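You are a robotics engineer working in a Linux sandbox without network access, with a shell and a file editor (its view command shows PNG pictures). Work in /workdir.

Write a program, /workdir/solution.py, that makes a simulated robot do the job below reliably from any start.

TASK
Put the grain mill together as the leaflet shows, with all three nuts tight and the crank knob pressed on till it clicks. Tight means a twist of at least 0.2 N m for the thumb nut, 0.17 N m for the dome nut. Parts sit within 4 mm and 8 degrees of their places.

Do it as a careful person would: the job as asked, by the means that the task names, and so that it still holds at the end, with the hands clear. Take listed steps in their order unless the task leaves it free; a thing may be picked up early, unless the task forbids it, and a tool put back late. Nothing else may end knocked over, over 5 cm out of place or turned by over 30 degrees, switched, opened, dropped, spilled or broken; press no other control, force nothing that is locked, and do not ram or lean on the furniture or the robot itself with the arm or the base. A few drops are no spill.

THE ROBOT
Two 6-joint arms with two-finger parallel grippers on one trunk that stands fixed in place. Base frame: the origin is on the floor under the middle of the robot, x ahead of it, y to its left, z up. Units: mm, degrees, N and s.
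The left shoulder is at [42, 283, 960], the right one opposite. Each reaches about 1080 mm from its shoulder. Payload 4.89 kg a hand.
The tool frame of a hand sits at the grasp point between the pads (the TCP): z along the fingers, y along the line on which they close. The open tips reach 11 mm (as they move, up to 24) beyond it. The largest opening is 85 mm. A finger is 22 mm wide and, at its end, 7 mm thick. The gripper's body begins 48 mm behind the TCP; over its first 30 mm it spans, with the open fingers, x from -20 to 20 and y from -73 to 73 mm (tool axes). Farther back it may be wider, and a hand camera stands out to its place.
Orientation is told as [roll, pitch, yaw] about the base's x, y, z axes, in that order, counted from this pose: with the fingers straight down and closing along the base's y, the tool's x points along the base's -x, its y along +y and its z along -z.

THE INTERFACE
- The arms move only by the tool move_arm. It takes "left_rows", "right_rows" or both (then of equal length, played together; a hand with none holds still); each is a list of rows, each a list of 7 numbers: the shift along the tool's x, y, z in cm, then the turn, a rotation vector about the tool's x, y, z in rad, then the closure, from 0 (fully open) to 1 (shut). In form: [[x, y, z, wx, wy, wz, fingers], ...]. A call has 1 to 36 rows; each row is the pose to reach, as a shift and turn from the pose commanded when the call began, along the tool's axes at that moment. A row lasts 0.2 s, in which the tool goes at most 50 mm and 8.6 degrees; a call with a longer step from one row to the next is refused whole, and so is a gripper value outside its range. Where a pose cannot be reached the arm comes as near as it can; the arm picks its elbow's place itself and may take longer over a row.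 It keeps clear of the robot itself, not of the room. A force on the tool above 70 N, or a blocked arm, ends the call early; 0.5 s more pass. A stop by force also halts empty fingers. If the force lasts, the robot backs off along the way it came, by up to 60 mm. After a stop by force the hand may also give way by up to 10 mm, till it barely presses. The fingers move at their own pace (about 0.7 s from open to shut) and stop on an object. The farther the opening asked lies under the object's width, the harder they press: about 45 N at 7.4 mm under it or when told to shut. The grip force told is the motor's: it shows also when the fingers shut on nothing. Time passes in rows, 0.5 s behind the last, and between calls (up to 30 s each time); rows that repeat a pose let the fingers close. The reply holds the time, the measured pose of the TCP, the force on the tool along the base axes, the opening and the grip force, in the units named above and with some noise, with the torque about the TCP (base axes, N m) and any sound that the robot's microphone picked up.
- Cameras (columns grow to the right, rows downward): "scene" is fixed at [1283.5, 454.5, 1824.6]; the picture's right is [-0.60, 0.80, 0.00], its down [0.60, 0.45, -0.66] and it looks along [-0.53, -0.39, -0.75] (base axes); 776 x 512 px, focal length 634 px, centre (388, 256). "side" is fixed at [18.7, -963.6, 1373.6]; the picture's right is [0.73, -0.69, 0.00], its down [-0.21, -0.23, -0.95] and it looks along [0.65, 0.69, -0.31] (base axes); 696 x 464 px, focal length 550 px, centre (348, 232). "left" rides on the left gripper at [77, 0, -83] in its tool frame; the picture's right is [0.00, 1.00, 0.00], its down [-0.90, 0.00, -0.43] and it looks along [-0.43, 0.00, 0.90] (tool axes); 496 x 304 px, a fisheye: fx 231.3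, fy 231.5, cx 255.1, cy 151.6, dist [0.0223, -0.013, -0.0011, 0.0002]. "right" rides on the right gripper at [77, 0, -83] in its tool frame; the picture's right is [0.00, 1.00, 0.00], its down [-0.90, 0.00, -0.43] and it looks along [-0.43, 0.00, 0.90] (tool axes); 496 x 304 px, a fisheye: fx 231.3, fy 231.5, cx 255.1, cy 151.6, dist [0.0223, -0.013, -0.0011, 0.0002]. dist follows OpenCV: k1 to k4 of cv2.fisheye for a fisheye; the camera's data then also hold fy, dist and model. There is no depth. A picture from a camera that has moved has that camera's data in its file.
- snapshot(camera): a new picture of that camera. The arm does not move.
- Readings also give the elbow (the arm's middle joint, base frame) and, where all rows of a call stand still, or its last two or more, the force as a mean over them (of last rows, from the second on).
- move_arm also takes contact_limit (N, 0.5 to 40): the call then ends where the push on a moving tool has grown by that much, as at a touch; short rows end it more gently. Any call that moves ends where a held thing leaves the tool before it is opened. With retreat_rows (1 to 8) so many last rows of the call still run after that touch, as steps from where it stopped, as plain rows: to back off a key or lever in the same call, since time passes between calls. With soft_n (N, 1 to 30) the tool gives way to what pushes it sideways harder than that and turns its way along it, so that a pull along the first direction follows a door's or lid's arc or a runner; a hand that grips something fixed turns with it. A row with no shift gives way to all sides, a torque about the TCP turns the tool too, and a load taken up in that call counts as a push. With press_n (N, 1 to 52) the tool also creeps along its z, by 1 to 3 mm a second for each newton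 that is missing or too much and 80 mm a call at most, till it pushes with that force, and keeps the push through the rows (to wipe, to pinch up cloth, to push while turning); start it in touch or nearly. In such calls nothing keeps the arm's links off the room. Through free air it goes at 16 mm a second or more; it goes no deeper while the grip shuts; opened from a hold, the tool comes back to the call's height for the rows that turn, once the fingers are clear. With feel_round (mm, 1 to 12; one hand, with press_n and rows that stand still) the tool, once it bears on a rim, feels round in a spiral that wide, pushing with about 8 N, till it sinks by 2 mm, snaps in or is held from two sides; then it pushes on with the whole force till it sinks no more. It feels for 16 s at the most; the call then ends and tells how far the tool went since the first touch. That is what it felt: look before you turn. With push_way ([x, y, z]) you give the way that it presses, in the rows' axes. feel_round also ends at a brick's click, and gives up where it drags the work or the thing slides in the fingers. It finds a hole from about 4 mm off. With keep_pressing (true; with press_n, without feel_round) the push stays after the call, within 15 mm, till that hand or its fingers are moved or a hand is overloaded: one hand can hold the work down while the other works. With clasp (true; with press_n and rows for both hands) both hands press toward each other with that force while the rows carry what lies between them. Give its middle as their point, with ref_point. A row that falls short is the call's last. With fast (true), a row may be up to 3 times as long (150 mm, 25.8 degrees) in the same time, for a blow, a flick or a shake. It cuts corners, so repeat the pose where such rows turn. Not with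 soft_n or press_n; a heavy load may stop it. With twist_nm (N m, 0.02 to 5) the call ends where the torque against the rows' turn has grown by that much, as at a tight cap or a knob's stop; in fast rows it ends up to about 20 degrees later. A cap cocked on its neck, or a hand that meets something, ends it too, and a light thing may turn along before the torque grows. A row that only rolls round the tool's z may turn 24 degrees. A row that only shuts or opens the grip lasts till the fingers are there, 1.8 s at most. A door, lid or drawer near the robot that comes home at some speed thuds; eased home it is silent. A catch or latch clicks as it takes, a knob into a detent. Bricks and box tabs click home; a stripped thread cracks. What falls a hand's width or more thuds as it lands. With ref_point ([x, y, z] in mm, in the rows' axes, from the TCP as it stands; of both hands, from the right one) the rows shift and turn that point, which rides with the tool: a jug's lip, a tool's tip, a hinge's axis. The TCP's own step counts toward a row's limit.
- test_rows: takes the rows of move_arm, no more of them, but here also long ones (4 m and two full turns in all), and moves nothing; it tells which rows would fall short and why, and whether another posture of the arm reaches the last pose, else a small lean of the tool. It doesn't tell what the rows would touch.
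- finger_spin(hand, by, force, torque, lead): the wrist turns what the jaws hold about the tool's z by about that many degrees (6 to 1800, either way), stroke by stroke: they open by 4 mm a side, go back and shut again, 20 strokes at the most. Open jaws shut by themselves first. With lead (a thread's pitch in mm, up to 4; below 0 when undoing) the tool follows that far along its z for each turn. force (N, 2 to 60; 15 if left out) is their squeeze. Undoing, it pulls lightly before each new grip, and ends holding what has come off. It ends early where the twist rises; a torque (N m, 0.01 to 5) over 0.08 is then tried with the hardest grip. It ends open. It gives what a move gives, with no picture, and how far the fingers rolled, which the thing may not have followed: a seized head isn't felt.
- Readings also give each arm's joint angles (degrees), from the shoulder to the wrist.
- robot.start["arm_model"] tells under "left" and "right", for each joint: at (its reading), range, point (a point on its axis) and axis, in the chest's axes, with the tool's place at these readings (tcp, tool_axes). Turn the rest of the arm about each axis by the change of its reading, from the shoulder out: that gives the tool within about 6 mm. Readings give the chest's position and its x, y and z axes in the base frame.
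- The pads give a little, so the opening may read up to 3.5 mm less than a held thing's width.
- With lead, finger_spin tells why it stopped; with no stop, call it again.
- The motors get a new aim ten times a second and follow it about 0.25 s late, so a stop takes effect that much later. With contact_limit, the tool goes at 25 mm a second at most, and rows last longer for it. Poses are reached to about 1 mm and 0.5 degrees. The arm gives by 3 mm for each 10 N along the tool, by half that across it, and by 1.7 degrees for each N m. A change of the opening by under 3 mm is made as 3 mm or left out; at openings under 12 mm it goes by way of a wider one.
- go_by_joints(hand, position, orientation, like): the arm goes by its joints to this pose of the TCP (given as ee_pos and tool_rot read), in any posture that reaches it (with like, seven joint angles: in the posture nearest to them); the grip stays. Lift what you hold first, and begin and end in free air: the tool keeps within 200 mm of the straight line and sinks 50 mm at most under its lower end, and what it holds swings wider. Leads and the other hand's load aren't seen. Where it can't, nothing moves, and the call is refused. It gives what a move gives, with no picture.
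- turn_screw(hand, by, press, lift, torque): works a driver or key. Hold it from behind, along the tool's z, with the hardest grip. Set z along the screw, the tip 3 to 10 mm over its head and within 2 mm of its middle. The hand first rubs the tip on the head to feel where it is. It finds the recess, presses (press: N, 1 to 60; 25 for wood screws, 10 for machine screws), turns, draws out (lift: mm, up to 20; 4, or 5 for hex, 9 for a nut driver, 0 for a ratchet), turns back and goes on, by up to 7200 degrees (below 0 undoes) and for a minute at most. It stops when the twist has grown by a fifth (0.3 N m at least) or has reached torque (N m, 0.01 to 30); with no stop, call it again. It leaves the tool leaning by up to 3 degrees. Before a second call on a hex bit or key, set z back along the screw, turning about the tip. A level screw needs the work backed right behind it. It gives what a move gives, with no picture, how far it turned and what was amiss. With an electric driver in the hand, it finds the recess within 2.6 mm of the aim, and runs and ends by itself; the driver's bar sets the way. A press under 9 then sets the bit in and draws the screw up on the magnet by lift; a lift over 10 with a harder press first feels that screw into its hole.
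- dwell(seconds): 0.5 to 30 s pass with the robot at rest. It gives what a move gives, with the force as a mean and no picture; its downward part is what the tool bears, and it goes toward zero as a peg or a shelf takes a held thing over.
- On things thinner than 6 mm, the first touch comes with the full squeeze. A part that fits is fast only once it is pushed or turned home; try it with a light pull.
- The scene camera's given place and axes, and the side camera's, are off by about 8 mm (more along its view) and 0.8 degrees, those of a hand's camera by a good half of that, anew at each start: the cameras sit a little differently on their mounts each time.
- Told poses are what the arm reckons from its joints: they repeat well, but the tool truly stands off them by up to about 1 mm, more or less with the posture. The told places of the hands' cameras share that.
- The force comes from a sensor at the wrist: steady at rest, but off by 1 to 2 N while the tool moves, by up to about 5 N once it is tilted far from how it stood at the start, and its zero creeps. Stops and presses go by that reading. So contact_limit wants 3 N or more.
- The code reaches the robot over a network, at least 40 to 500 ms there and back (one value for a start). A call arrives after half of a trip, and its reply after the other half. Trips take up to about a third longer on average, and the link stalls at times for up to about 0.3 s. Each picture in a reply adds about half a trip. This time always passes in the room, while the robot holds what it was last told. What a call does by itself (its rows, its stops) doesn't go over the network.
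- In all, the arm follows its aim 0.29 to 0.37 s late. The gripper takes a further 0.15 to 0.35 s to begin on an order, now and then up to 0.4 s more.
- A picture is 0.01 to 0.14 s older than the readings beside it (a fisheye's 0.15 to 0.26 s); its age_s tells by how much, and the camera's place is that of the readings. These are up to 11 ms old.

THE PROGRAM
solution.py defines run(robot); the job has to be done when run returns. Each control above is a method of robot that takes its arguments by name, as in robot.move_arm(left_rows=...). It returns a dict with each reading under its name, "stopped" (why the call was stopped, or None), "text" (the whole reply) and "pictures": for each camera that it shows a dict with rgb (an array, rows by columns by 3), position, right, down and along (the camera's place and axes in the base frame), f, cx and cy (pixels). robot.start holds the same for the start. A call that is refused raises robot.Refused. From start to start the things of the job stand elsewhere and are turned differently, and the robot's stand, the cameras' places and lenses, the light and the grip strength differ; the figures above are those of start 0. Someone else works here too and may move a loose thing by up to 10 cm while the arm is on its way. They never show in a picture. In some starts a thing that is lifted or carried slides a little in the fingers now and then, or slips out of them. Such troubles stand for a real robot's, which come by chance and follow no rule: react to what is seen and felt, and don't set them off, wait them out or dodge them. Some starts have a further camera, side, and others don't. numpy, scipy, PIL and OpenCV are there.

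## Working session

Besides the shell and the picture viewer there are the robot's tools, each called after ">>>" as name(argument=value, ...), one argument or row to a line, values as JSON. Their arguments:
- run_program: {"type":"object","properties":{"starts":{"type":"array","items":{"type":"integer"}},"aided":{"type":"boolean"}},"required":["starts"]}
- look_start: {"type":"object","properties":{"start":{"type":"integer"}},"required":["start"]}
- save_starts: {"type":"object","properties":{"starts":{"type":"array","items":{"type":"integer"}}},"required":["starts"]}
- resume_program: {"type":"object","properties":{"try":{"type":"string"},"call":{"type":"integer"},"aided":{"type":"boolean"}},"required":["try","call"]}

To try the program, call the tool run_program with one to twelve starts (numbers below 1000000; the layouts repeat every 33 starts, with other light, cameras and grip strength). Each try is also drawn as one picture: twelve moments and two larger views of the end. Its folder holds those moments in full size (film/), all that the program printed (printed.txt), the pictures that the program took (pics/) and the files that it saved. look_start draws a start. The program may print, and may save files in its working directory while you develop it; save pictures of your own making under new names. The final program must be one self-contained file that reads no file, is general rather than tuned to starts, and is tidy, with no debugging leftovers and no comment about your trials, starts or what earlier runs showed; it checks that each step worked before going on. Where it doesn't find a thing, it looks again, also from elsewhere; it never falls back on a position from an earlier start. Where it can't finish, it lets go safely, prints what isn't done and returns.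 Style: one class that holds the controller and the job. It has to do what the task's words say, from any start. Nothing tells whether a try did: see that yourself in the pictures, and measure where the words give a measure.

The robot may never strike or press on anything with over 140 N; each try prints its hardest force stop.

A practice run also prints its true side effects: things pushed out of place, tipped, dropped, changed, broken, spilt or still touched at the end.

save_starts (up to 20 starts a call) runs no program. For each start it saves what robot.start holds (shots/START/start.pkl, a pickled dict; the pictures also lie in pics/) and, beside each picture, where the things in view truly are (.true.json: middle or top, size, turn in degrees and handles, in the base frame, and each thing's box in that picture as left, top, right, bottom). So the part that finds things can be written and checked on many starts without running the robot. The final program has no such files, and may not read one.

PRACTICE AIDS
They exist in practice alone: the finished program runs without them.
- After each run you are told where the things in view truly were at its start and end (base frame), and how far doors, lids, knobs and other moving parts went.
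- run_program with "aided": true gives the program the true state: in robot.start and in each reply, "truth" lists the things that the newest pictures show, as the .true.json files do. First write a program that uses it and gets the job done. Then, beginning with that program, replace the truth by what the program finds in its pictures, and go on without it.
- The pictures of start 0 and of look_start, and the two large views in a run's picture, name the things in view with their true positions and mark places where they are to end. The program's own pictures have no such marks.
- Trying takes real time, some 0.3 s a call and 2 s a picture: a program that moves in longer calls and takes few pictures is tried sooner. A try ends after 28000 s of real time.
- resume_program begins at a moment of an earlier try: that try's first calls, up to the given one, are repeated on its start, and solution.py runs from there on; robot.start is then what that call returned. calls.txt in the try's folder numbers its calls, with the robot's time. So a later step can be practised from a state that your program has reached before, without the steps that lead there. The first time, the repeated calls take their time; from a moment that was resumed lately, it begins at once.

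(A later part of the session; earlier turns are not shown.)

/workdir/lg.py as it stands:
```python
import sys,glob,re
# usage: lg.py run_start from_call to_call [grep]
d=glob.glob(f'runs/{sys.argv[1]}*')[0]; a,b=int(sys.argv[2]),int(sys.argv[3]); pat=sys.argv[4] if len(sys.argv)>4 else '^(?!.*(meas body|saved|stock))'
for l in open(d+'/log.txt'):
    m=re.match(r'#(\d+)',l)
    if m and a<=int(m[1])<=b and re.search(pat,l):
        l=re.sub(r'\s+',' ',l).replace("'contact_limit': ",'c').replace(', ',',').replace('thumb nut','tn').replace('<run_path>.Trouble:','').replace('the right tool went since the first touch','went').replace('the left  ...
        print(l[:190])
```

>>> run_program(
  starts=[145,160,162,169,180,189,192,170,172,174,177,185],
  aided=true,
)

```text
start 145: the program ran to its end; ended at 2089 s after 663 calls; force stops 1, the hardest at 70 N; side effects: none; picture: runs/037_start145/film.png
truly, at the start (base frame, mm): mill body middle [722.0, 27.0, 1013.0], turned -77.0 degrees; bed stone middle [692.0, 470.0, 933.0], turned -90.0 degrees; mill spring middle [841.0, -290.0, 933.0], turned 159.0 degrees; runner stone middle [644.0, 380.0, 932.0], turned -7.0 degrees; mill spindle middle [810.0, 305.0, 1011.0], turned -90.0 degrees; feed cone middle [825.0, -240.0, 934.0], turned -90.0 degrees; stone casing middle [792.0, 405.0, 948.0], turned -90.0 degrees; grain hopper middle [812.0, 531.0, 951.0], turned -79.0 degrees; mill bridge middle [750.0, -113.0, 938.0], turned 0.0 degrees; bronze bushing middle [841.0, -178.0, 932.0], turned 158.0 degrees; nylon collar middle [725.0, -290.0, 933.0], turned -90.0 degrees; mill crank middle [740.0, -170.0, 948.0], turned 0.0 degrees; flour tray middle [711.0, 223.0, 946.0], turned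 86.0 degrees; thumb nut middle [675.0, -235.0, 930.0], turned -90.0 degrees; thumb nut middle [675.0, -292.0, 930.0], turned -90.0 degrees; dome nut middle [653.0, -182.0, 933.0], turned 49.0 degrees
truly, at the end (base frame, mm): mill body middle [694.0, 34.0, 1013.0], turned -90.0 degrees; bed stone middle [693.0, 34.0, 1000.0], turned -139.0 degrees; mill spring middle [693.0, 34.0, 1000.0], turned 178.0 degrees; runner stone middle [694.0, 34.0, 1021.0], turned -51.0 degrees; mill spindle middle [694.0, 35.0, 1061.0], turned -144.0 degrees; feed cone middle [693.0, 34.0, 1043.0], turned -57.0 degrees; stone casing middle [694.0, 34.0, 1015.0], turned -119.0 degrees; grain hopper middle [694.0, 33.0, 1061.0], turned -127.0 degrees; mill bridge middle [694.0, 34.0, 1095.0], turned 89.0 degrees; bronze bushing middle [694.0, 35.0, 1100.0], turned 160.0 degrees; nylon collar middle [694.0, 35.0, 1120.0], turned -92.0 degrees; mill crank middle [703.0, -52.0, 920.0], turned 0.0 degrees; flour tray middle [711.0, 223.0, 946.0], turned 86.0 degrees; thumb nut middle [694.0, -28.0, 1107.0], turned -103.0 degrees; thumb nut middle [694.0, 96.0, 1107.0], turned -84.0 degrees; dome nut middle [653.0, -182.0, 933.0], turned 49.0 degrees
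the crank slipped out of the fingers
the crank slipped out of the fingers
the crank was not found
there is no room to grip the crank
the crank was not found
no free way to a pose
Not done: fit the crank; tighten the dome nut; press the knob on; set the crank; slide the tray in; check the crank

start 160: the program ran to its end; ended at 1723 s after 595 calls; force stops 0; side effects: none; picture: runs/037_start160/film.png
truly, at the start (base frame, mm): mill body middle [776.0, 17.0, 1013.0], turned 170.0 degrees; bed stone middle [707.0, 477.0, 933.0], turned -92.0 degrees; mill spring middle [773.0, -216.0, 933.0], turned -11.0 degrees; runner stone middle [703.0, 357.0, 934.0], turned -92.0 degrees; mill spindle middle [819.0, 308.0, 1011.0], turned -92.0 degrees; feed cone middle [860.0, -205.0, 931.0], turned 6.0 degrees; stone casing middle [819.0, 421.0, 948.0], turned -114.0 degrees; grain hopper middle [723.0, 589.0, 951.0], turned -81.0 degrees; mill bridge middle [750.0, -113.0, 938.0], turned 0.0 degrees; bronze bushing middle [687.0, -243.0, 932.0], turned 101.0 degrees; nylon collar middle [725.0, -290.0, 933.0], turned -90.0 degrees; mill crank middle [740.0, -170.0, 948.0], turned 0.0 degrees; flour tray middle [756.0, 205.0, 946.0], turned -92.0 degrees; thumb nut middle [640.0, -176.0, 925.0], turned 100.0 degrees; thumb nut middle [829.0, -161.0, 930.0], turned 92.0 degrees; dome nut middle [775.0, -290.0, 933.0], turned -90.0 degrees
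truly, at the end (base frame, mm): mill body middle [683.0, 46.0, 1013.0], turned -89.0 degrees; bed stone middle [682.0, 46.0, 1000.0], turned -137.0 degrees; mill spring middle [682.0, 46.0, 1000.0], turned -50.0 degrees; runner stone middle [683.0, 46.0, 1021.0], turned -88.0 degrees; mill spindle middle [683.0, 45.0, 1062.0], turned -92.0 degrees; feed cone middle [683.0, 46.0, 1043.0], turned 58.0 degrees; stone casing middle [683.0, 46.0, 1015.0], turned -134.0 degrees; grain hopper middle [683.0, 46.0, 1061.0], turned -122.0 degrees; mill bridge middle [683.0, 46.0, 1095.0], turned 91.0 degrees; bronze bushing middle [683.0, 45.0, 1100.0], turned 136.0 degrees; nylon collar middle [682.0, 45.0, 1120.0], turned -47.0 degrees; mill crank middle [684.0, -1.0, 1145.0], turned -88.0 degrees; flour tray middle [657.0, 44.0, 948.0], turned -89.0 degrees; thumb nut middle [685.0, -16.0, 1107.0], turned -4.0 degrees; thumb nut middle [682.0, 108.0, 1107.0], turned 127.0 degrees; dome nut middle [683.0, 44.0, 1149.0], turned -84.0 degrees
The mill is put together.

start 162: the program ran to its end; ended at 3587 s after 1170 calls; force stops 0; side effects: mill spring on the floor; picture: runs/037_start162/film.png
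truly, at the start (base frame, mm): mill body middle [732.0, -34.0, 1013.0], turned -90.0 degrees; bed stone middle [837.0, 170.0, 933.0], turned 11.0 degrees; mill spring middle [654.0, -291.0, 933.0], turned 22.0 degrees; runner stone middle [649.0, 299.0, 933.0], turned -68.0 degrees; mill spindle middle [814.0, 259.0, 1011.0], turned -91.0 degrees; feed cone middle [785.0, -274.0, 934.0], turned 73.0 degrees; stone casing middle [798.0, 359.0, 948.0], turned -91.0 degrees; grain hopper middle [734.0, 510.0, 951.0], turned -123.0 degrees; mill bridge middle [750.0, -163.0, 938.0], turned 0.0 degrees; bronze bushing middle [725.0, -290.0, 932.0], turned -90.0 degrees; nylon collar middle [725.0, -340.0, 933.0], turned -90.0 degrees; mill crank middle [740.0, -220.0, 948.0], turned 0.0 degrees; flour tray middle [696.0, 144.0, 946.0], turned -97.0 degrees; thumb nut middle [658.0, -359.0, 930.0], turned -69.0 degrees; thumb nut middle [836.0, -233.0, 930.0], turned 112.0 degrees; dome nut middle [859.0, -312.0, 930.0], turned 172.0 degrees
truly, at the end (base frame, mm): mill body middle [683.0, -21.0, 1013.0], turned -90.0 degrees; bed stone middle [682.0, -21.0, 1000.0], turned -10.0 degrees; mill spring middle [77.0, -545.0, 10.0], turned 27.0 degrees; runner stone middle [683.0, -22.0, 1021.0], turned -112.0 degrees; mill spindle middle [683.0, -21.0, 1061.0], turned -112.0 degrees; feed cone middle [683.0, -22.0, 1043.0], turned 123.0 degrees; stone casing middle [683.0, -21.0, 1015.0], turned -111.0 degrees; grain hopper middle [683.0, -21.0, 1061.0], turned -165.0 degrees; mill bridge middle [683.0, -21.0, 1095.0], turned -90.0 degrees; bronze bushing middle [683.0, -22.0, 999.0], turned -57.0 degrees; nylon collar middle [725.0, -340.0, 933.0], turned -90.0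 degrees; mill crank middle [740.0, -220.0, 948.0], turned 0.0 degrees; flour tray middle [696.0, 144.0, 946.0], turned -97.0 degrees; thumb nut middle [682.0, 41.0, 1107.0], turned -36.0 degrees; thumb nut middle [683.0, -83.0, 1107.0], turned 68.0 degrees; dome nut middle [859.0, -312.0, 930.0], turned 172.0 degrees
the spring slipped out of the fingers
the spring was not found
the spring was not found
the bushing was not found
the bushing was not found
the bushing was not found
the bushing was not found
the bushing was not found
the bushing was not found
Not done: fit the bushing; fit the collar; fit the crank; tighten the dome nut; press the knob on; set the crank; slide the tray in; check the crank

start 169: the program ran to its end; ended at 1559 s after 566 calls; force stops 0; side effects: none; picture: runs/037_start169/film.png
truly, at the start (base frame, mm): mill body middle [683.0, -75.0, 1013.0], turned -78.0 degrees; bed stone middle [646.0, 379.0, 933.0], turned -92.0 degrees; mill spring middle [799.0, -389.0, 933.0], turned 89.0 degrees; runner stone middle [642.0, 259.0, 934.0], turned -92.0 degrees; mill spindle middle [758.0, 210.0, 1011.0], turned -92.0 degrees; feed cone middle [775.0, -340.0, 934.0], turned -90.0 degrees; stone casing middle [744.0, 310.0, 948.0], turned -92.0 degrees; grain hopper middle [754.0, 490.0, 951.0], turned 92.0 degrees; mill bridge middle [700.0, -213.0, 938.0], turned 0.0 degrees; bronze bushing middle [683.0, -382.0, 932.0], turned -61.0 degrees; nylon collar middle [734.0, -298.0, 933.0], turned -2.0 degrees; mill crank middle [647.0, -279.0, 947.0], turned 178.0 degrees; flour tray middle [706.0, 101.0, 946.0], turned 95.0 degrees; thumb nut middle [625.0, -335.0, 930.0], turned -90.0 degrees; thumb nut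 middle [686.0, -326.0, 930.0], turned -177.0 degrees; dome nut middle [725.0, -390.0, 933.0], turned -90.0 degrees
truly, at the end (base frame, mm): mill body middle [683.0, -72.0, 1013.0], turned -90.0 degrees; bed stone middle [682.0, -71.0, 1000.0], turned -140.0 degrees; mill spring middle [681.0, -72.0, 1000.0], turned 37.0 degrees; runner stone middle [683.0, -72.0, 1021.0], turned 170.0 degrees; mill spindle middle [683.0, -72.0, 1061.0], turned 175.0 degrees; feed cone middle [683.0, -72.0, 1043.0], turned -77.0 degrees; stone casing middle [683.0, -72.0, 1015.0], turned -110.0 degrees; grain hopper middle [682.0, -73.0, 1061.0], turned 47.0 degrees; mill bridge middle [683.0, -72.0, 1095.0], turned 90.0 degrees; bronze bushing middle [683.0, -72.0, 1100.0], turned -15.0 degrees; nylon collar middle [683.0, -72.0, 1120.0], turned 28.0 degrees; mill crank middle [682.0, -118.0, 1145.0], turned -92.0 degrees; flour tray middle [656.0, -71.0, 948.0], turned -90.0 degrees; thumb nut middle [683.0, -134.0, 1107.0], turned -115.0 degrees; thumb nut middle [683.0, -10.0, 1107.0], turned -157.0 degrees; dome nut middle [683.0, -73.0, 1149.0], turned 178.0 degrees
The mill is put together.

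start 180: the program did not end by itself; ended at 1286 s after 487 calls; force stops 0; side effects: none; picture: runs/037_start180/film.png
truly, at the start (base frame, mm): mill body middle [654.0, -135.0, 1013.0], turned -78.0 degrees; bed stone middle [564.0, 408.0, 933.0], turned -147.0 degrees; mill spring middle [772.0, -338.0, 927.0], turned 80.0 degrees; runner stone middle [573.0, 169.0, 934.0], turned -104.0 degrees; mill spindle middle [710.0, 155.0, 1011.0], turned -90.0 degrees; feed cone middle [740.0, -410.0, 934.0], turned 149.0 degrees; stone casing middle [717.0, 244.0, 948.0], turned 163.0 degrees; grain hopper middle [707.0, 419.0, 951.0], turned -122.0 degrees; mill bridge middle [650.0, -263.0, 938.0], turned 0.0 degrees; bronze bushing middle [625.0, -390.0, 932.0], turned -90.0 degrees; nylon collar middle [760.0, -265.0, 925.0], turned -95.0 degrees; mill crank middle [581.0, -333.0, 944.0], turned -169.0 degrees; flour tray middle [653.0, 28.0, 946.0], turned -91.0 degrees; thumb nut middle [575.0, -385.0, 930.0], turned -90.0 degrees; thumb nut middle [615.0, -441.0, 930.0], turned -164.0 degrees; dome nut middle [675.0, -440.0, 933.0], turned -90.0 degrees
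truly, at the end (base frame, mm): mill body middle [656.0, -121.0, 1013.0], turned -90.0 degrees; bed stone middle [657.0, -121.0, 1000.0], turned 160.0 degrees; mill spring middle [656.0, -121.0, 1000.0], turned 174.0 degrees; runner stone middle [656.0, -121.0, 1021.0], turned -129.0 degrees; mill spindle middle [656.0, -122.0, 1062.0], turned -128.0 degrees; feed cone middle [656.0, -121.0, 1043.0], turned 172.0 degrees; stone casing middle [656.0, -121.0, 1015.0], turned 140.0 degrees; grain hopper middle [656.0, -122.0, 1061.0], turned -165.0 degrees; mill bridge middle [656.0, -121.0, 1095.0], turned -90.0 degrees; bronze bushing middle [656.0, -122.0, 1100.0], turned -56.0 degrees; nylon collar middle [656.0, -122.0, 1120.0], turned -89.0 degrees; mill crank middle [627.0, -159.0, 1140.0], turned -128.0 degrees; flour tray middle [653.0, 28.0, 946.0], turned -91.0 degrees; thumb nut middle [656.0, -183.0, 1107.0], turned -122.0 degrees; thumb nut middle [656.0, -59.0, 1107.0], turned -131.0 degrees; dome nut middle [675.0, -440.0, 933.0], turned -90.0 degrees
the bed stone slipped out of the fingers

start 189: the program ran to its end; ended at 1522 s after 604 calls; force stops 0; side effects: none; picture: runs/037_start189/film.png
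truly, at the start (base frame, mm): mill body middle [661.0, -66.0, 1013.0], turned -80.0 degrees; bed stone middle [571.0, 371.0, 933.0], turned 71.0 degrees; mill spring middle [714.0, -383.0, 933.0], turned -91.0 degrees; runner stone middle [595.0, 269.0, 934.0], turned -91.0 degrees; mill spindle middle [713.0, 223.0, 1011.0], turned -91.0 degrees; feed cone middle [680.0, -319.0, 934.0], turned -163.0 degrees; stone casing middle [696.0, 323.0, 948.0], turned -91.0 degrees; grain hopper middle [704.0, 485.0, 951.0], turned 172.0 degrees; mill bridge middle [643.0, -205.0, 938.0], turned -1.0 degrees; bronze bushing middle [653.0, -266.0, 932.0], turned 39.0 degrees; nylon collar middle [586.0, -239.0, 933.0], turned -4.0 degrees; mill crank middle [556.0, -283.0, 941.0], turned -1.0 degrees; flour tray middle [652.0, 119.0, 946.0], turned -91.0 degrees; thumb nut middle [610.0, -367.0, 930.0], turned -73.0 degrees; thumb nut middle [564.0, -382.0, 930.0], turned -91.0 degrees; dome nut middle [664.0, -382.0, 933.0], turned -91.0 degrees
truly, at the end (base frame, mm): mill body middle [659.0, -56.0, 1013.0], turned -90.0 degrees; bed stone middle [659.0, -56.0, 1000.0], turned 24.0 degrees; mill spring middle [660.0, -56.0, 1000.0], turned -71.0 degrees; runner stone middle [659.0, -56.0, 1021.0], turned -9.0 degrees; mill spindle middle [658.0, -56.0, 1061.0], turned -5.0 degrees; feed cone middle [659.0, -55.0, 1043.0], turned -7.0 degrees; stone casing middle [659.0, -56.0, 1015.0], turned -114.0 degrees; grain hopper middle [658.0, -57.0, 1061.0], turned 133.0 degrees; mill bridge middle [659.0, -56.0, 1095.0], turned 89.0 degrees; bronze bushing middle [658.0, -56.0, 1100.0], turned 135.0 degrees; nylon collar middle [658.0, -56.0, 1120.0], turned 26.0 degrees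; mill crank middle [658.0, -102.0, 1145.0], turned -91.0 degrees; flour tray middle [632.0, -57.0, 948.0], turned -90.0 degrees; thumb nut middle [659.0, -118.0, 1107.0], turned -89.0 degrees; thumb nut middle [659.0, 6.0, 1107.0], turned -72.0 degrees; dome nut middle [658.0, -57.0, 1149.0], turned 3.0 degrees
The mill is put together.

start 192: the program did not end by itself; ended at 1414 s after 555 calls; force stops 0; side effects: none; picture: runs/037_start192/film.png
truly, at the start (base frame, mm): mill body middle [692.0, -74.0, 1013.0], turned -97.0 degrees; bed stone middle [602.0, 450.0, 933.0], turned -155.0 degrees; mill spring middle [629.0, -389.0, 933.0], turned -166.0 degrees; runner stone middle [612.0, 297.0, 934.0], turned -41.0 degrees; mill spindle middle [760.0, 205.0, 1011.0], turned -90.0 degrees; feed cone middle [793.0, -368.0, 934.0], turned 153.0 degrees; stone casing middle [742.0, 305.0, 948.0], turned -90.0 degrees; grain hopper middle [742.0, 435.0, 951.0], turned -90.0 degrees; mill bridge middle [713.0, -205.0, 938.0], turned -2.0 degrees; bronze bushing middle [592.0, -233.0, 925.0], turned 114.0 degrees; nylon collar middle [677.0, -356.0, 933.0], turned -80.0 degrees; mill crank middle [815.0, -274.0, 944.0], turned 165.0 degrees; flour tray middle [648.0, 132.0, 946.0], turned -99.0 degrees; thumb nut middle [642.0, -311.0, 930.0], turned 170.0 degrees; thumb nut middle [732.0, -374.0, 930.0], turned 77.0 degrees; dome nut middle [690.0, -304.0, 933.0], turned 90.0 degrees
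truly, at the end (base frame, mm): mill body middle [696.0, -61.0, 1013.0], turned -90.0 degrees; bed stone middle [696.0, -61.0, 1000.0], turned 155.0 degrees; mill spring middle [696.0, -61.0, 1000.0], turned 167.0 degrees; runner stone middle [696.0, -61.0, 1021.0], turned 81.0 degrees; mill spindle middle [696.0, -61.0, 1061.0], turned 85.0 degrees; feed cone middle [696.0, -61.0, 1043.0], turned -2.0 degrees; stone casing middle [696.0, -61.0, 1015.0], turned -113.0 degrees; grain hopper middle [696.0, -62.0, 1061.0], turned -126.0 degrees; mill bridge middle [696.0, -61.0, 1095.0], turned -90.0 degrees; bronze bushing middle [696.0, -61.0, 1100.0], turned 135.0 degrees; nylon collar middle [695.0, -61.0, 1120.0], turned -69.0 degrees; mill crank middle [695.0, -107.0, 1145.0], turned -91.0 degrees; flour tray middle [670.0, -62.0, 948.0], turned -90.0 degrees; thumb nut middle [696.0, -123.0, 1107.0], turned 142.0 degrees; thumb nut middle [696.0, 1.0, 1107.0], turned 97.0 degrees; dome nut middle [696.0, -62.0, 1149.0], turned -154.0 degrees

start 170: the program did not end by itself; ended at 1122 s after 449 calls; force stops 0; side effects: none; picture: runs/037_start170/film.png
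truly, at the start (base frame, mm): mill body middle [685.0, -23.0, 1013.0], turned 1.0 degrees; bed stone middle [563.0, 496.0, 933.0], turned -53.0 degrees; mill spring middle [725.0, -340.0, 933.0], turned -90.0 degrees; runner stone middle [568.0, 325.0, 934.0], turned 26.0 degrees; mill spindle middle [710.0, 255.0, 1011.0], turned -90.0 degrees; feed cone middle [743.0, -253.0, 934.0], turned 87.0 degrees; stone casing middle [730.0, 399.0, 948.0], turned -172.0 degrees; grain hopper middle [699.0, 546.0, 951.0], turned -103.0 degrees; mill bridge middle [650.0, -163.0, 938.0], turned 0.0 degrees; bronze bushing middle [552.0, -246.0, 932.0], turned 89.0 degrees; nylon collar middle [625.0, -340.0, 933.0], turned -90.0 degrees; mill crank middle [640.0, -220.0, 948.0], turned 0.0 degrees; flour tray middle [651.0, 150.0, 946.0], turned -90.0 degrees; thumb nut middle [603.0, -286.0, 930.0], turned -114.0 degrees; thumb nut middle [553.0, -354.0, 930.0], turned 56.0 degrees; dome nut middle [675.0, -340.0, 933.0], turned -90.0 degrees
truly, at the end (base frame, mm): mill body middle [685.0, -21.0, 1013.0], turned -89.0 degrees; bed stone middle [686.0, -21.0, 1000.0], turned -100.0 degrees; mill spring middle [687.0, -20.0, 1000.0], turned -69.0 degrees; runner stone middle [686.0, -20.0, 1021.0], turned -4.0 degrees; mill spindle middle [686.0, -21.0, 1061.0], turned -95.0 degrees; feed cone middle [686.0, -21.0, 1043.0], turned -171.0 degrees; stone casing middle [686.0, -21.0, 1015.0], turned 159.0 degrees; grain hopper middle [686.0, -21.0, 1061.0], turned -145.0 degrees; mill bridge middle [686.0, -21.0, 1095.0], turned 91.0 degrees; bronze bushing middle [686.0, -21.0, 1100.0], turned 100.0 degrees; nylon collar middle [686.0, -21.0, 1120.0], turned -57.0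 degrees; mill crank middle [640.0, -220.0, 948.0], turned 0.0 degrees; flour tray middle [651.0, 150.0, 946.0], turned -90.0 degrees; thumb nut middle [686.0, -83.0, 1107.0], turned -114.0 degrees; thumb nut middle [684.0, 41.0, 1107.0], turned 62.0 degrees; dome nut middle [675.0, -340.0, 933.0], turned -90.0 degrees
the runner stone slipped out of the fingers

start 172: the program ran to its end; ended at 1700 s after 598 calls; force stops 0; side effects: none; picture: runs/037_start172/film.png
truly, at the start (base frame, mm): mill body middle [645.0, -32.0, 1013.0], turned -92.0 degrees; bed stone middle [614.0, 383.0, 933.0], turned -5.0 degrees; mill spring middle [592.0, -279.0, 933.0], turned 98.0 degrees; runner stone middle [608.0, 297.0, 934.0], turned -95.0 degrees; mill spindle middle [722.0, 243.0, 1011.0], turned -95.0 degrees; feed cone middle [725.0, -290.0, 934.0], turned -90.0 degrees; stone casing middle [712.0, 344.0, 948.0], turned -95.0 degrees; grain hopper middle [662.0, 543.0, 950.0], turned 23.0 degrees; mill bridge middle [650.0, -163.0, 938.0], turned 0.0 degrees; bronze bushing middle [541.0, -272.0, 925.0], turned 9.0 degrees; nylon collar middle [625.0, -340.0, 933.0], turned -90.0 degrees; mill crank middle [640.0, -220.0, 948.0], turned 0.0 degrees; flour tray middle [655.0, 143.0, 946.0], turned -95.0 degrees; thumb nut middle [732.0, -233.0, 930.0], turned 166.0 degrees; thumb nut middle [582.0, -322.0, 930.0], turned 0.0 degrees; dome nut middle [675.0, -340.0, 933.0], turned -90.0 degrees
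truly, at the end (base frame, mm): mill body middle [639.0, -21.0, 1013.0], turned -90.0 degrees; bed stone middle [639.0, -21.0, 1000.0], turned -7.0 degrees; mill spring middle [638.0, -22.0, 1000.0], turned 105.0 degrees; runner stone middle [638.0, -21.0, 1021.0], turned 172.0 degrees; mill spindle middle [638.0, -22.0, 1062.0], turned 175.0 degrees; feed cone middle [638.0, -21.0, 1043.0], turned -8.0 degrees; stone casing middle [639.0, -21.0, 1015.0], turned -113.0 degrees; grain hopper middle [639.0, -20.0, 1061.0], turned -30.0 degrees; mill bridge middle [639.0, -22.0, 1095.0], turned -91.0 degrees; bronze bushing middle [638.0, -22.0, 1100.0], turned 45.0 degrees; nylon collar middle [638.0, -22.0, 1120.0], turned -45.0 degrees; mill crank middle [637.0, -68.0, 1145.0], turned -91.0 degrees; flour tray middle [612.0, -23.0, 948.0], turned -90.0 degrees; thumb nut middle [638.0, -83.0, 1107.0], turned 167.0 degrees; thumb nut middle [639.0, 41.0, 1107.0], turned 8.0 degrees; dome nut middle [638.0, -23.0, 1149.0], turned -179.0 degrees
The mill is put together.

start 174: the program ran to its end; ended at 1535 s after 588 calls; force stops 0; side effects: none; picture: runs/037_start174/film.png
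truly, at the start (base frame, mm): mill body middle [669.0, -82.0, 1013.0], turned -93.0 degrees; bed stone middle [638.0, 456.0, 933.0], turned 108.0 degrees; mill spring middle [775.0, -390.0, 933.0], turned -90.0 degrees; runner stone middle [618.0, 235.0, 934.0], turned 23.0 degrees; mill spindle middle [772.0, 197.0, 1011.0], turned -92.0 degrees; feed cone middle [775.0, -340.0, 934.0], turned -90.0 degrees; stone casing middle [775.0, 281.0, 948.0], turned -85.0 degrees; grain hopper middle [768.0, 420.0, 951.0], turned -68.0 degrees; mill bridge middle [700.0, -213.0, 938.0], turned 0.0 degrees; bronze bushing middle [790.0, -279.0, 932.0], turned 25.0 degrees; nylon collar middle [675.0, -390.0, 933.0], turned -90.0 degrees; mill crank middle [690.0, -270.0, 948.0], turned 0.0 degrees; flour tray middle [676.0, 96.0, 946.0], turned 178.0 degrees; thumb nut middle [664.0, -318.0, 930.0], turned 47.0 degrees; thumb nut middle [625.0, -392.0, 930.0], turned -90.0 degrees; dome nut middle [725.0, -390.0, 933.0], turned -90.0 degrees
truly, at the end (base frame, mm): mill body middle [669.0, -70.0, 1013.0], turned -91.0 degrees; bed stone middle [669.0, -70.0, 1000.0], turned 53.0 degrees; mill spring middle [668.0, -70.0, 1000.0], turned -101.0 degrees; runner stone middle [669.0, -70.0, 1021.0], turned -10.0 degrees; mill spindle middle [669.0, -71.0, 1062.0], turned -96.0 degrees; feed cone middle [669.0, -70.0, 1043.0], turned 43.0 degrees; stone casing middle [670.0, -70.0, 1015.0], turned -108.0 degrees; grain hopper middle [670.0, -71.0, 1061.0], turned -108.0 degrees; mill bridge middle [669.0, -70.0, 1095.0], turned 88.0 degrees; bronze bushing middle [668.0, -71.0, 1100.0], turned 44.0 degrees; nylon collar middle [669.0, -71.0, 1120.0], turned -67.0 degrees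; mill crank middle [667.0, -116.0, 1145.0], turned -92.0 degrees; flour tray middle [643.0, -70.0, 948.0], turned -91.0 degrees; thumb nut middle [668.0, -132.0, 1107.0], turned 18.0 degrees; thumb nut middle [670.0, -8.0, 1107.0], turned -71.0 degrees; dome nut middle [669.0, -72.0, 1149.0], turned -134.0 degrees
The mill is put together.

start 177: the program ran to its end; ended at 1562 s after 610 calls; force stops 0; side effects: none; picture: runs/037_start177/film.png
truly, at the start (base frame, mm): mill body middle [649.0, -80.0, 1013.0], turned -170.0 degrees; bed stone middle [716.0, 135.0, 933.0], turned -177.0 degrees; mill spring middle [725.0, -390.0, 933.0], turned -90.0 degrees; runner stone middle [592.0, 250.0, 934.0], turned -90.0 degrees; mill spindle middle [710.0, 205.0, 1011.0], turned -90.0 degrees; feed cone middle [725.0, -340.0, 934.0], turned -90.0 degrees; stone casing middle [736.0, 296.0, 948.0], turned -90.0 degrees; grain hopper middle [611.0, 484.0, 951.0], turned 82.0 degrees; mill bridge middle [650.0, -213.0, 938.0], turned 0.0 degrees; bronze bushing middle [613.0, -319.0, 932.0], turned -133.0 degrees; nylon collar middle [553.0, -407.0, 933.0], turned 115.0 degrees; mill crank middle [714.0, -273.0, 944.0], turned 18.0 degrees; flour tray middle [588.0, 113.0, 946.0], turned -11.0 degrees; thumb nut middle [536.0, -294.0, 928.0], turned -91.0 degrees; thumb nut middle [556.0, -361.0, 930.0], turned 44.0 degrees; dome nut middle [630.0, -277.0, 933.0], turned 92.0 degrees
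truly, at the end (base frame, mm): mill body middle [649.0, -74.0, 1013.0], turned -90.0 degrees; bed stone middle [649.0, -74.0, 1000.0], turned 176.0 degrees; mill spring middle [649.0, -75.0, 1000.0], turned -92.0 degrees; runner stone middle [649.0, -75.0, 1021.0], turned 81.0 degrees; mill spindle middle [649.0, -75.0, 1062.0], turned 86.0 degrees; feed cone middle [649.0, -75.0, 1043.0], turned -136.0 degrees; stone casing middle [649.0, -75.0, 1015.0], turned -110.0 degrees; grain hopper middle [650.0, -76.0, 1061.0], turned 34.0 degrees; mill bridge middle [649.0, -75.0, 1095.0], turned 90.0 degrees; bronze bushing middle [649.0, -75.0, 1100.0], turned -105.0 degrees; nylon collar middle [649.0, -76.0, 1120.0], turned 156.0 degrees; mill crank middle [649.0, -121.0, 1145.0], turned -90.0 degrees; flour tray middle [622.0, -76.0, 948.0], turned -90.0 degrees; thumb nut middle [648.0, -136.0, 1107.0], turned 157.0 degrees; thumb nut middle [649.0, -12.0, 1107.0], turned 40.0 degrees; dome nut middle [649.0, -76.0, 1149.0], turned -129.0 degrees
the dome nut slipped out of the fingers
The mill is put together.

start 185: the program ran to its end; ended at 1576 s after 581 calls; force stops 0; side effects: none; picture: runs/037_start185/film.png
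truly, at the start (base frame, mm): mill body middle [649.0, 31.0, 1013.0], turned -82.0 degrees; bed stone middle [553.0, 485.0, 933.0], turned 91.0 degrees; mill spring middle [725.0, -290.0, 933.0], turned -90.0 degrees; runner stone middle [526.0, 344.0, 926.0], turned 4.0 degrees; mill spindle middle [707.0, 331.0, 1011.0], turned -91.0 degrees; feed cone middle [725.0, -240.0, 934.0], turned -90.0 degrees; stone casing middle [724.0, 434.0, 948.0], turned 6.0 degrees; grain hopper middle [694.0, 561.0, 951.0], turned -91.0 degrees; mill bridge middle [650.0, -113.0, 938.0], turned 0.0 degrees; bronze bushing middle [742.0, -166.0, 932.0], turned 61.0 degrees; nylon collar middle [625.0, -290.0, 933.0], turned -90.0 degrees; mill crank middle [647.0, -155.0, 948.0], turned 177.0 degrees; flour tray middle [684.0, 229.0, 946.0], turned -119.0 degrees; thumb nut middle [607.0, -208.0, 930.0], turned 143.0 degrees; thumb nut middle [544.0, -277.0, 927.0], turned 77.0 degrees; dome nut middle [551.0, -197.0, 933.0], turned 176.0 degrees
truly, at the end (base frame, mm): mill body middle [650.0, 29.0, 1013.0], turned -82.0 degrees; bed stone middle [649.0, 29.0, 1000.0], turned 39.0 degrees; mill spring middle [650.0, 30.0, 1000.0], turned -119.0 degrees; runner stone middle [650.0, 29.0, 1021.0], turned 0.0 degrees; mill spindle middle [650.0, 29.0, 1062.0], turned -86.0 degrees; feed cone middle [650.0, 29.0, 1043.0], turned -8.0 degrees; stone casing middle [649.0, 29.0, 1015.0], turned -31.0 degrees; grain hopper middle [649.0, 29.0, 1061.0], turned -134.0 degrees; mill bridge middle [650.0, 29.0, 1095.0], turned -82.0 degrees; bronze bushing middle [649.0, 28.0, 1100.0], turned 83.0 degrees; nylon collar middle [649.0, 28.0, 1120.0], turned -80.0 degrees; mill crank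 middle [655.0, -17.0, 1145.0], turned -82.0 degrees; flour tray middle [623.0, 26.0, 948.0], turned -82.0 degrees; thumb nut middle [641.0, 91.0, 1107.0], turned 160.0 degrees; thumb nut middle [658.0, -32.0, 1107.0], turned -26.0 degrees; dome nut middle [649.0, 27.0, 1149.0], turned -140.0 degrees
the hopper slipped out of the fingers
The mill is put together.
```

```bash
cd /workdir; for s in 180 192 170; do echo == $s; ls runs/037_start$s | head -30 | tr '\n' ' '; cat runs/037_start$s/printed.txt | tail -20; tail -5 runs/037_start$s/log.txt | cut -c1-200; tail -3 runs/037_start$s/calls.txt | cut -c1-200; done; free -m; ls -la --time-style=full-iso runs/037_*/log.txt | awk '{print $7,$9}'
```

```text
== 180
calls.txt film film.png log.txt pics printed.txt solution.py state_1.pkl state_10.pkl state_11.pkl state_12.pkl state_13.pkl state_14.pkl state_15.pkl state_16.pkl state_2.pkl state_3.pkl state_4.pkl state_5.pkl state_6.pkl state_7.pkl state_8.pkl state_9.pkl the bed stone slipped out of the fingers
#481 t1269   meas spindle focus 1 0.00 [0.0, 0.0, -0.0] [0.0, 0.0, 0.0] err [0.5, 0.2, 0.5] tilt 0/0 yaw -38/-128
#483 t1274   gauge [-0.0, 0.2, 0.0] [0.4, 0.0, -0.1] 0.63 err [0.6, -0.4, -0.4] tilt 0/1 yaw -128/-127
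#483 t1274   meas body  2 0.81 [0.1, -0.2, 0.0] [0.0, 0.0, 0.0] err [0.3, 0.0, 0.5] tilt 0/0 yaw -90/-90
#483 t1274   meas spindle focus 2 0.00 [0.0, 0.0, 0.0] [0.0, 0.0, 0.0] err [0.3, 0.0, 0.5] tilt 0/0 yaw -38/-128
#484 t1280      r {'contact_limit': 5} [0.1, 0.2, 215.2] F [-0.7, 0.9, 0.8] Mz 0.07 op 22.0 35.9 q -36 STOP 22 (right) 
485 1282.1 s move_arm
486 1285.0 s move_arm
487 1285.4 s snapshot
== 192
calls.txt film film.png log.txt pics printed.txt solution.py state_1.pkl state_10.pkl state_11.pkl state_12.pkl state_13.pkl state_14.pkl state_15.pkl state_16.pkl state_17.pkl state_18.pkl state_19.pkl state_2.pkl state_20.pkl state_3.pkl state_4.pkl state_5.pkl state_6.pkl state_7.pkl state_8.pkl state_9.pkl #550 t1393   meas body  2 0.62 [-0.8, 0.5, 0.0] [0.0, -0.0, 0.3] err [1.0, 1.1, 0.5] tilt 0/0 yaw -89/-90
#550 t1393   meas body  2 0.62 [-0.8, 0.5, 0.0] [0.0, -0.0, 0.3] err [1.0, 1.1, 0.5] tilt 0/0 yaw -89/-90
#550 t1393   meas body  2 0.61 [-0.8, 0.5, 0.0] [0.0, -0.0, 0.4] err [1.0, 1.1, 0.5] tilt 0/0 yaw -89/-90
#553 t1409      l {'contact_limit': 6} [0.1, -138.6, 40.2] F [0.3, 1.0, 1.3] Mz -0.07 op 0.0 30.7 q -146  
#554 t1412      l {'contact_limit': 6} [0.2, -128.2, 40.4] F [-0.4, 0.3, 1.3] Mz -0.04 op 0.0 28.2 q -147 STOP 13 (left) 
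553 1408.6 s move_arm
554 1412.0 s move_arm
555 1414.1 s move_arm
== 170
calls.txt film film.png log.txt pics printed.txt solution.py state_1.pkl state_10.pkl state_11.pkl state_12.pkl state_13.pkl state_14.pkl state_15.pkl state_16.pkl state_2.pkl state_3.pkl state_4.pkl state_5.pkl state_6.pkl state_7.pkl state_8.pkl state_9.pkl the runner stone slipped out of the fingers
#444 t1109   meas body  2 0.87 [-0.2, 0.3, 0.0] [0.0, -0.0, -0.0] err [1.3, -0.2, 0.5] tilt 0/0 yaw -89/-89
#444 t1109   meas collar  2 0.78 [0.3, -0.4, -0.6] [-0.6, -0.0, 0.0] err [0.8, -0.3, -0.7] tilt 1/0 yaw 24/-57
#444 t1109    saved 16 at call 444
#444 t1109 == 16 mount_part crank cpu 115
#448 t1116  confirm crank True 2 0.50 err [1.0, -0.2, -0.2] tilt 0/0 yaw -0/0
447 1116.5 s move_arm
448 1116.6 s snapshot
449 1121.5 s move_arm
               total        used        free      shared  buff/cache   available
Mem:            3984         347        3631          13         239        3636
Swap:              0           0           0
21:55:37.807476338 runs/037_start145/log.txt
21:51:43.325995975 runs/037_start160/log.txt
22:39:01.151086924 runs/037_start162/log.txt
21:49:12.542616826 runs/037_start169/log.txt
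21:28:20.551407282 runs/037_start170/log.txt
21:52:07.845916503 runs/037_start172/log.txt
21:48:15.809501718 runs/037_start174/log.txt
21:50:09.984556182 runs/037_start177/log.txt
21:37:10.187429621 runs/037_start180/log.txt
21:50:09.235462480 runs/037_start185/log.txt
21:47:46.901737101 runs/037_start189/log.txt
21:45:28.487450638 runs/037_start192/log.txt
```

```bash
cd /workdir; python3 lg.py 037_start162 60 460 '==|!!!!|SLID|HUNT|NOT THERE|REFUSED|confirm|plan|spring' | head -50 | cut -c1-200
```

```text
#66 t194 == 4 mount_part spring cpu 80 
#71 t208 confirm spring True 2 0.38 err [-0.7,0.8,0.5] tilt 0/0 yaw 0/22 
#73 t213 plan plan_step right -6.5 cost 1.0 play 14 tilt 15 drop 11.5 err [-0.6,0.7,1.7] tilt 0/0 yaw 0/22 
#76 t220 !!!! CLEAR  the spring slipped out of the fingers 
#83 t234 HUNT spring 0 
#93 t259 HUNT spring 1 err [754.9,431.5,920.2] tilt 43/0 yaw 30/27 
#97 t278 confirm spring False 2 0.07 err [754.9,431.5,920.2] tilt 43/0 yaw 30/27 
#124 t343 HUNT spring 2 err [837.3,314.2,915.9] tilt 0/0 yaw -0/27 
#132 t395 confirm spring False 4 0.13 err [837.3,314.2,915.9] tilt 0/0 yaw -0/27 
#132 t395 !!!! CLEAR  the spring was not found 
#139 t414 HUNT spring 0 err [520.5,129.4,920.0] tilt 122/0 yaw -1/27 
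#143 t430 confirm spring False 2 0.06 err [520.5,129.4,920.0] tilt 122/0 yaw -1/27 
#153 t450 HUNT spring 1 err [664.8,423.3,915.0] tilt 0/0 yaw -6/27 
#157 t471 confirm spring False 2 0.06 err [664.8,423.3,915.0] tilt 0/0 yaw -6/27 
#184 t544 HUNT spring 2 err [837.1,314.4,916.0] tilt 0/0 yaw 0/27 
#193 t597 confirm spring False 4 0.13 err [837.1,314.4,916.0] tilt 0/0 yaw 0/27 
#193 t597 !!!! CLEAR  the spring was not found 
#200 t615 HUNT spring 0 err [646.7,255.7,933.7] tilt 26/0 yaw -2/27 
#204 t631 confirm spring True 2 0.19 err [648.8,256.1,924.4] tilt 0/0 yaw 1/27 
#206 t639 plan plan_step right -6.8 cost 1.0 play 14 tilt 15 drop 11.5 err [648.2,255.8,924.7] tilt 0/0 yaw 1/27 
#220 t674 meas spring 2 0.50 [3.8,-1.7,-1.1] [-4.0,-9.3,0.0] err [607.7,521.4,988.7] tilt 10/0 yaw -75/27 
#224 t689 meas spring 4 0.47 [0.0,-1.8,0.1] [-3.0,-0.3,-0.0] err [606.3,523.6,990.1] tilt 3/0 yaw -75/27 
#224 t689 meas spring 4 0.46 [0.6,-1.3,1.8] [-2.0,-1.9,-0.0] err [606.7,523.4,991.8] tilt 3/0 yaw -75/27 
#224 t689 meas spring 4 0.41 [0.8,-2.2,4.5] [-5.9,-3.1,-0.0] err [606.5,523.4,994.4] tilt 7/0 yaw -75/27 
#224 t689 meas spring 4 0.34 [0.8,-1.7,11.1] [-7.2,-4.9,-0.0] err [607.1,523.9,1001.0] tilt 9/0 yaw -75/27 
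#224 t689 meas spring 4 0.25 [0.1,-0.5,19.6] [-1.8,-1.0,0.0] err [607.4,524.0,1009.6] tilt 2/0 yaw -75/27 
#224 t689 == 5 mount_part runner stone cpu 280 
#229 t706 confirm runner stone True 2 0.60 err [-0.2,0.2,0.8] tilt 17/17 yaw 23/-68 
#231 t712 plan plan_step left -2.3 cost 2.0 play 15 tilt 16 drop 0 err [-0.2,0.1,2.4] tilt 16/17 yaw 23/-68 
#244 t746 == 6 mount_part spindle cpu 283 
#248 t755 confirm spindle True 2 0.31 err [-0.6,0.1,0.7] tilt 0/0 yaw -1/-91 
#250 t761 plan plan_step left -2.6 cost 2.0 play 24 tilt 30 drop 0 err [-0.7,-0.3,1.5] tilt 0/0 yaw -1/-91 
#263 t794 == 7 mount_part feed cone cpu 285 
#268 t807 confirm feed cone True 2 0.37 err [-0.2,0.7,0.6] tilt 1/0 yaw -0/73 
#270 t814 plan plan_step right -13.0 cost 2.0 play 14 tilt 30 drop 0 err [-0.2,0.8,1.7] tilt 1/0 yaw -0/73 
#284 t854 == 8 mount_part casing cpu 289 
#289 t870 confirm casing True 2 0.67 err [-0.3,0.3,0.5] tilt 0/0 yaw -0/-91 
#291 t876 plan plan_step left -8.2 cost 2.0 play 14 tilt 30 drop 2.5 err [-0.1,0.3,0.9] tilt 0/0 yaw -0/-91 
#295 t885 gauge SLID [2.1,-2.9,3.4] [4.1,-1.1,-2.4] 0.32 err [3.3,-1.8,-0.7] tilt 5/3 yaw -5/-87 
#307 t922 == 9 mount_part hopper cpu 295 
#311 t933 confirm hopper True 2 0.54 err [-0.4,0.0,0.9] tilt 0/0 yaw -0/-123 
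#313 t937 plan plan_step left -2.7 cost 2.0 play 12 tilt 30 drop 0 err [-0.4,0.0,1.4] tilt 0/0 yaw -0/-123 
#319 t954 gauge SLID [2.3,-0.1,-1.3] [-1.6,2.9,1.0] 0.43 err [-1.3,0.1,0.9] tilt 3/2 yaw -30/-165 
#329 t982 == 10 mount_bridge cpu 303 
#341 t1012 confirm bridge True 2 0.54 err [-0.3,0.3,0.5] tilt 0/0 yaw -0/0 
#343 t1016 plan plan_step right -7.7 cost 1.0 play 14 tilt 15 drop 0 err [-0.3,0.4,1.4] tilt 0/0 yaw -0/0 
#358 t1059 == 11 mount_thumb_nut first tn False cpu 306 
#362 t1068 confirm first tn True 2 0.55 err [-0.2,0.8,1.0] tilt 1/0 yaw -0/112 
#364 t1072 plan plan_step right -5.7 cost 1.0 play 14 tilt 16 drop 0 err [-0.2,0.8,2.1] tilt 1/0 yaw -1/112 
#405 t1201 == 12 mount_thumb_nut second tn True cpu 319 
```

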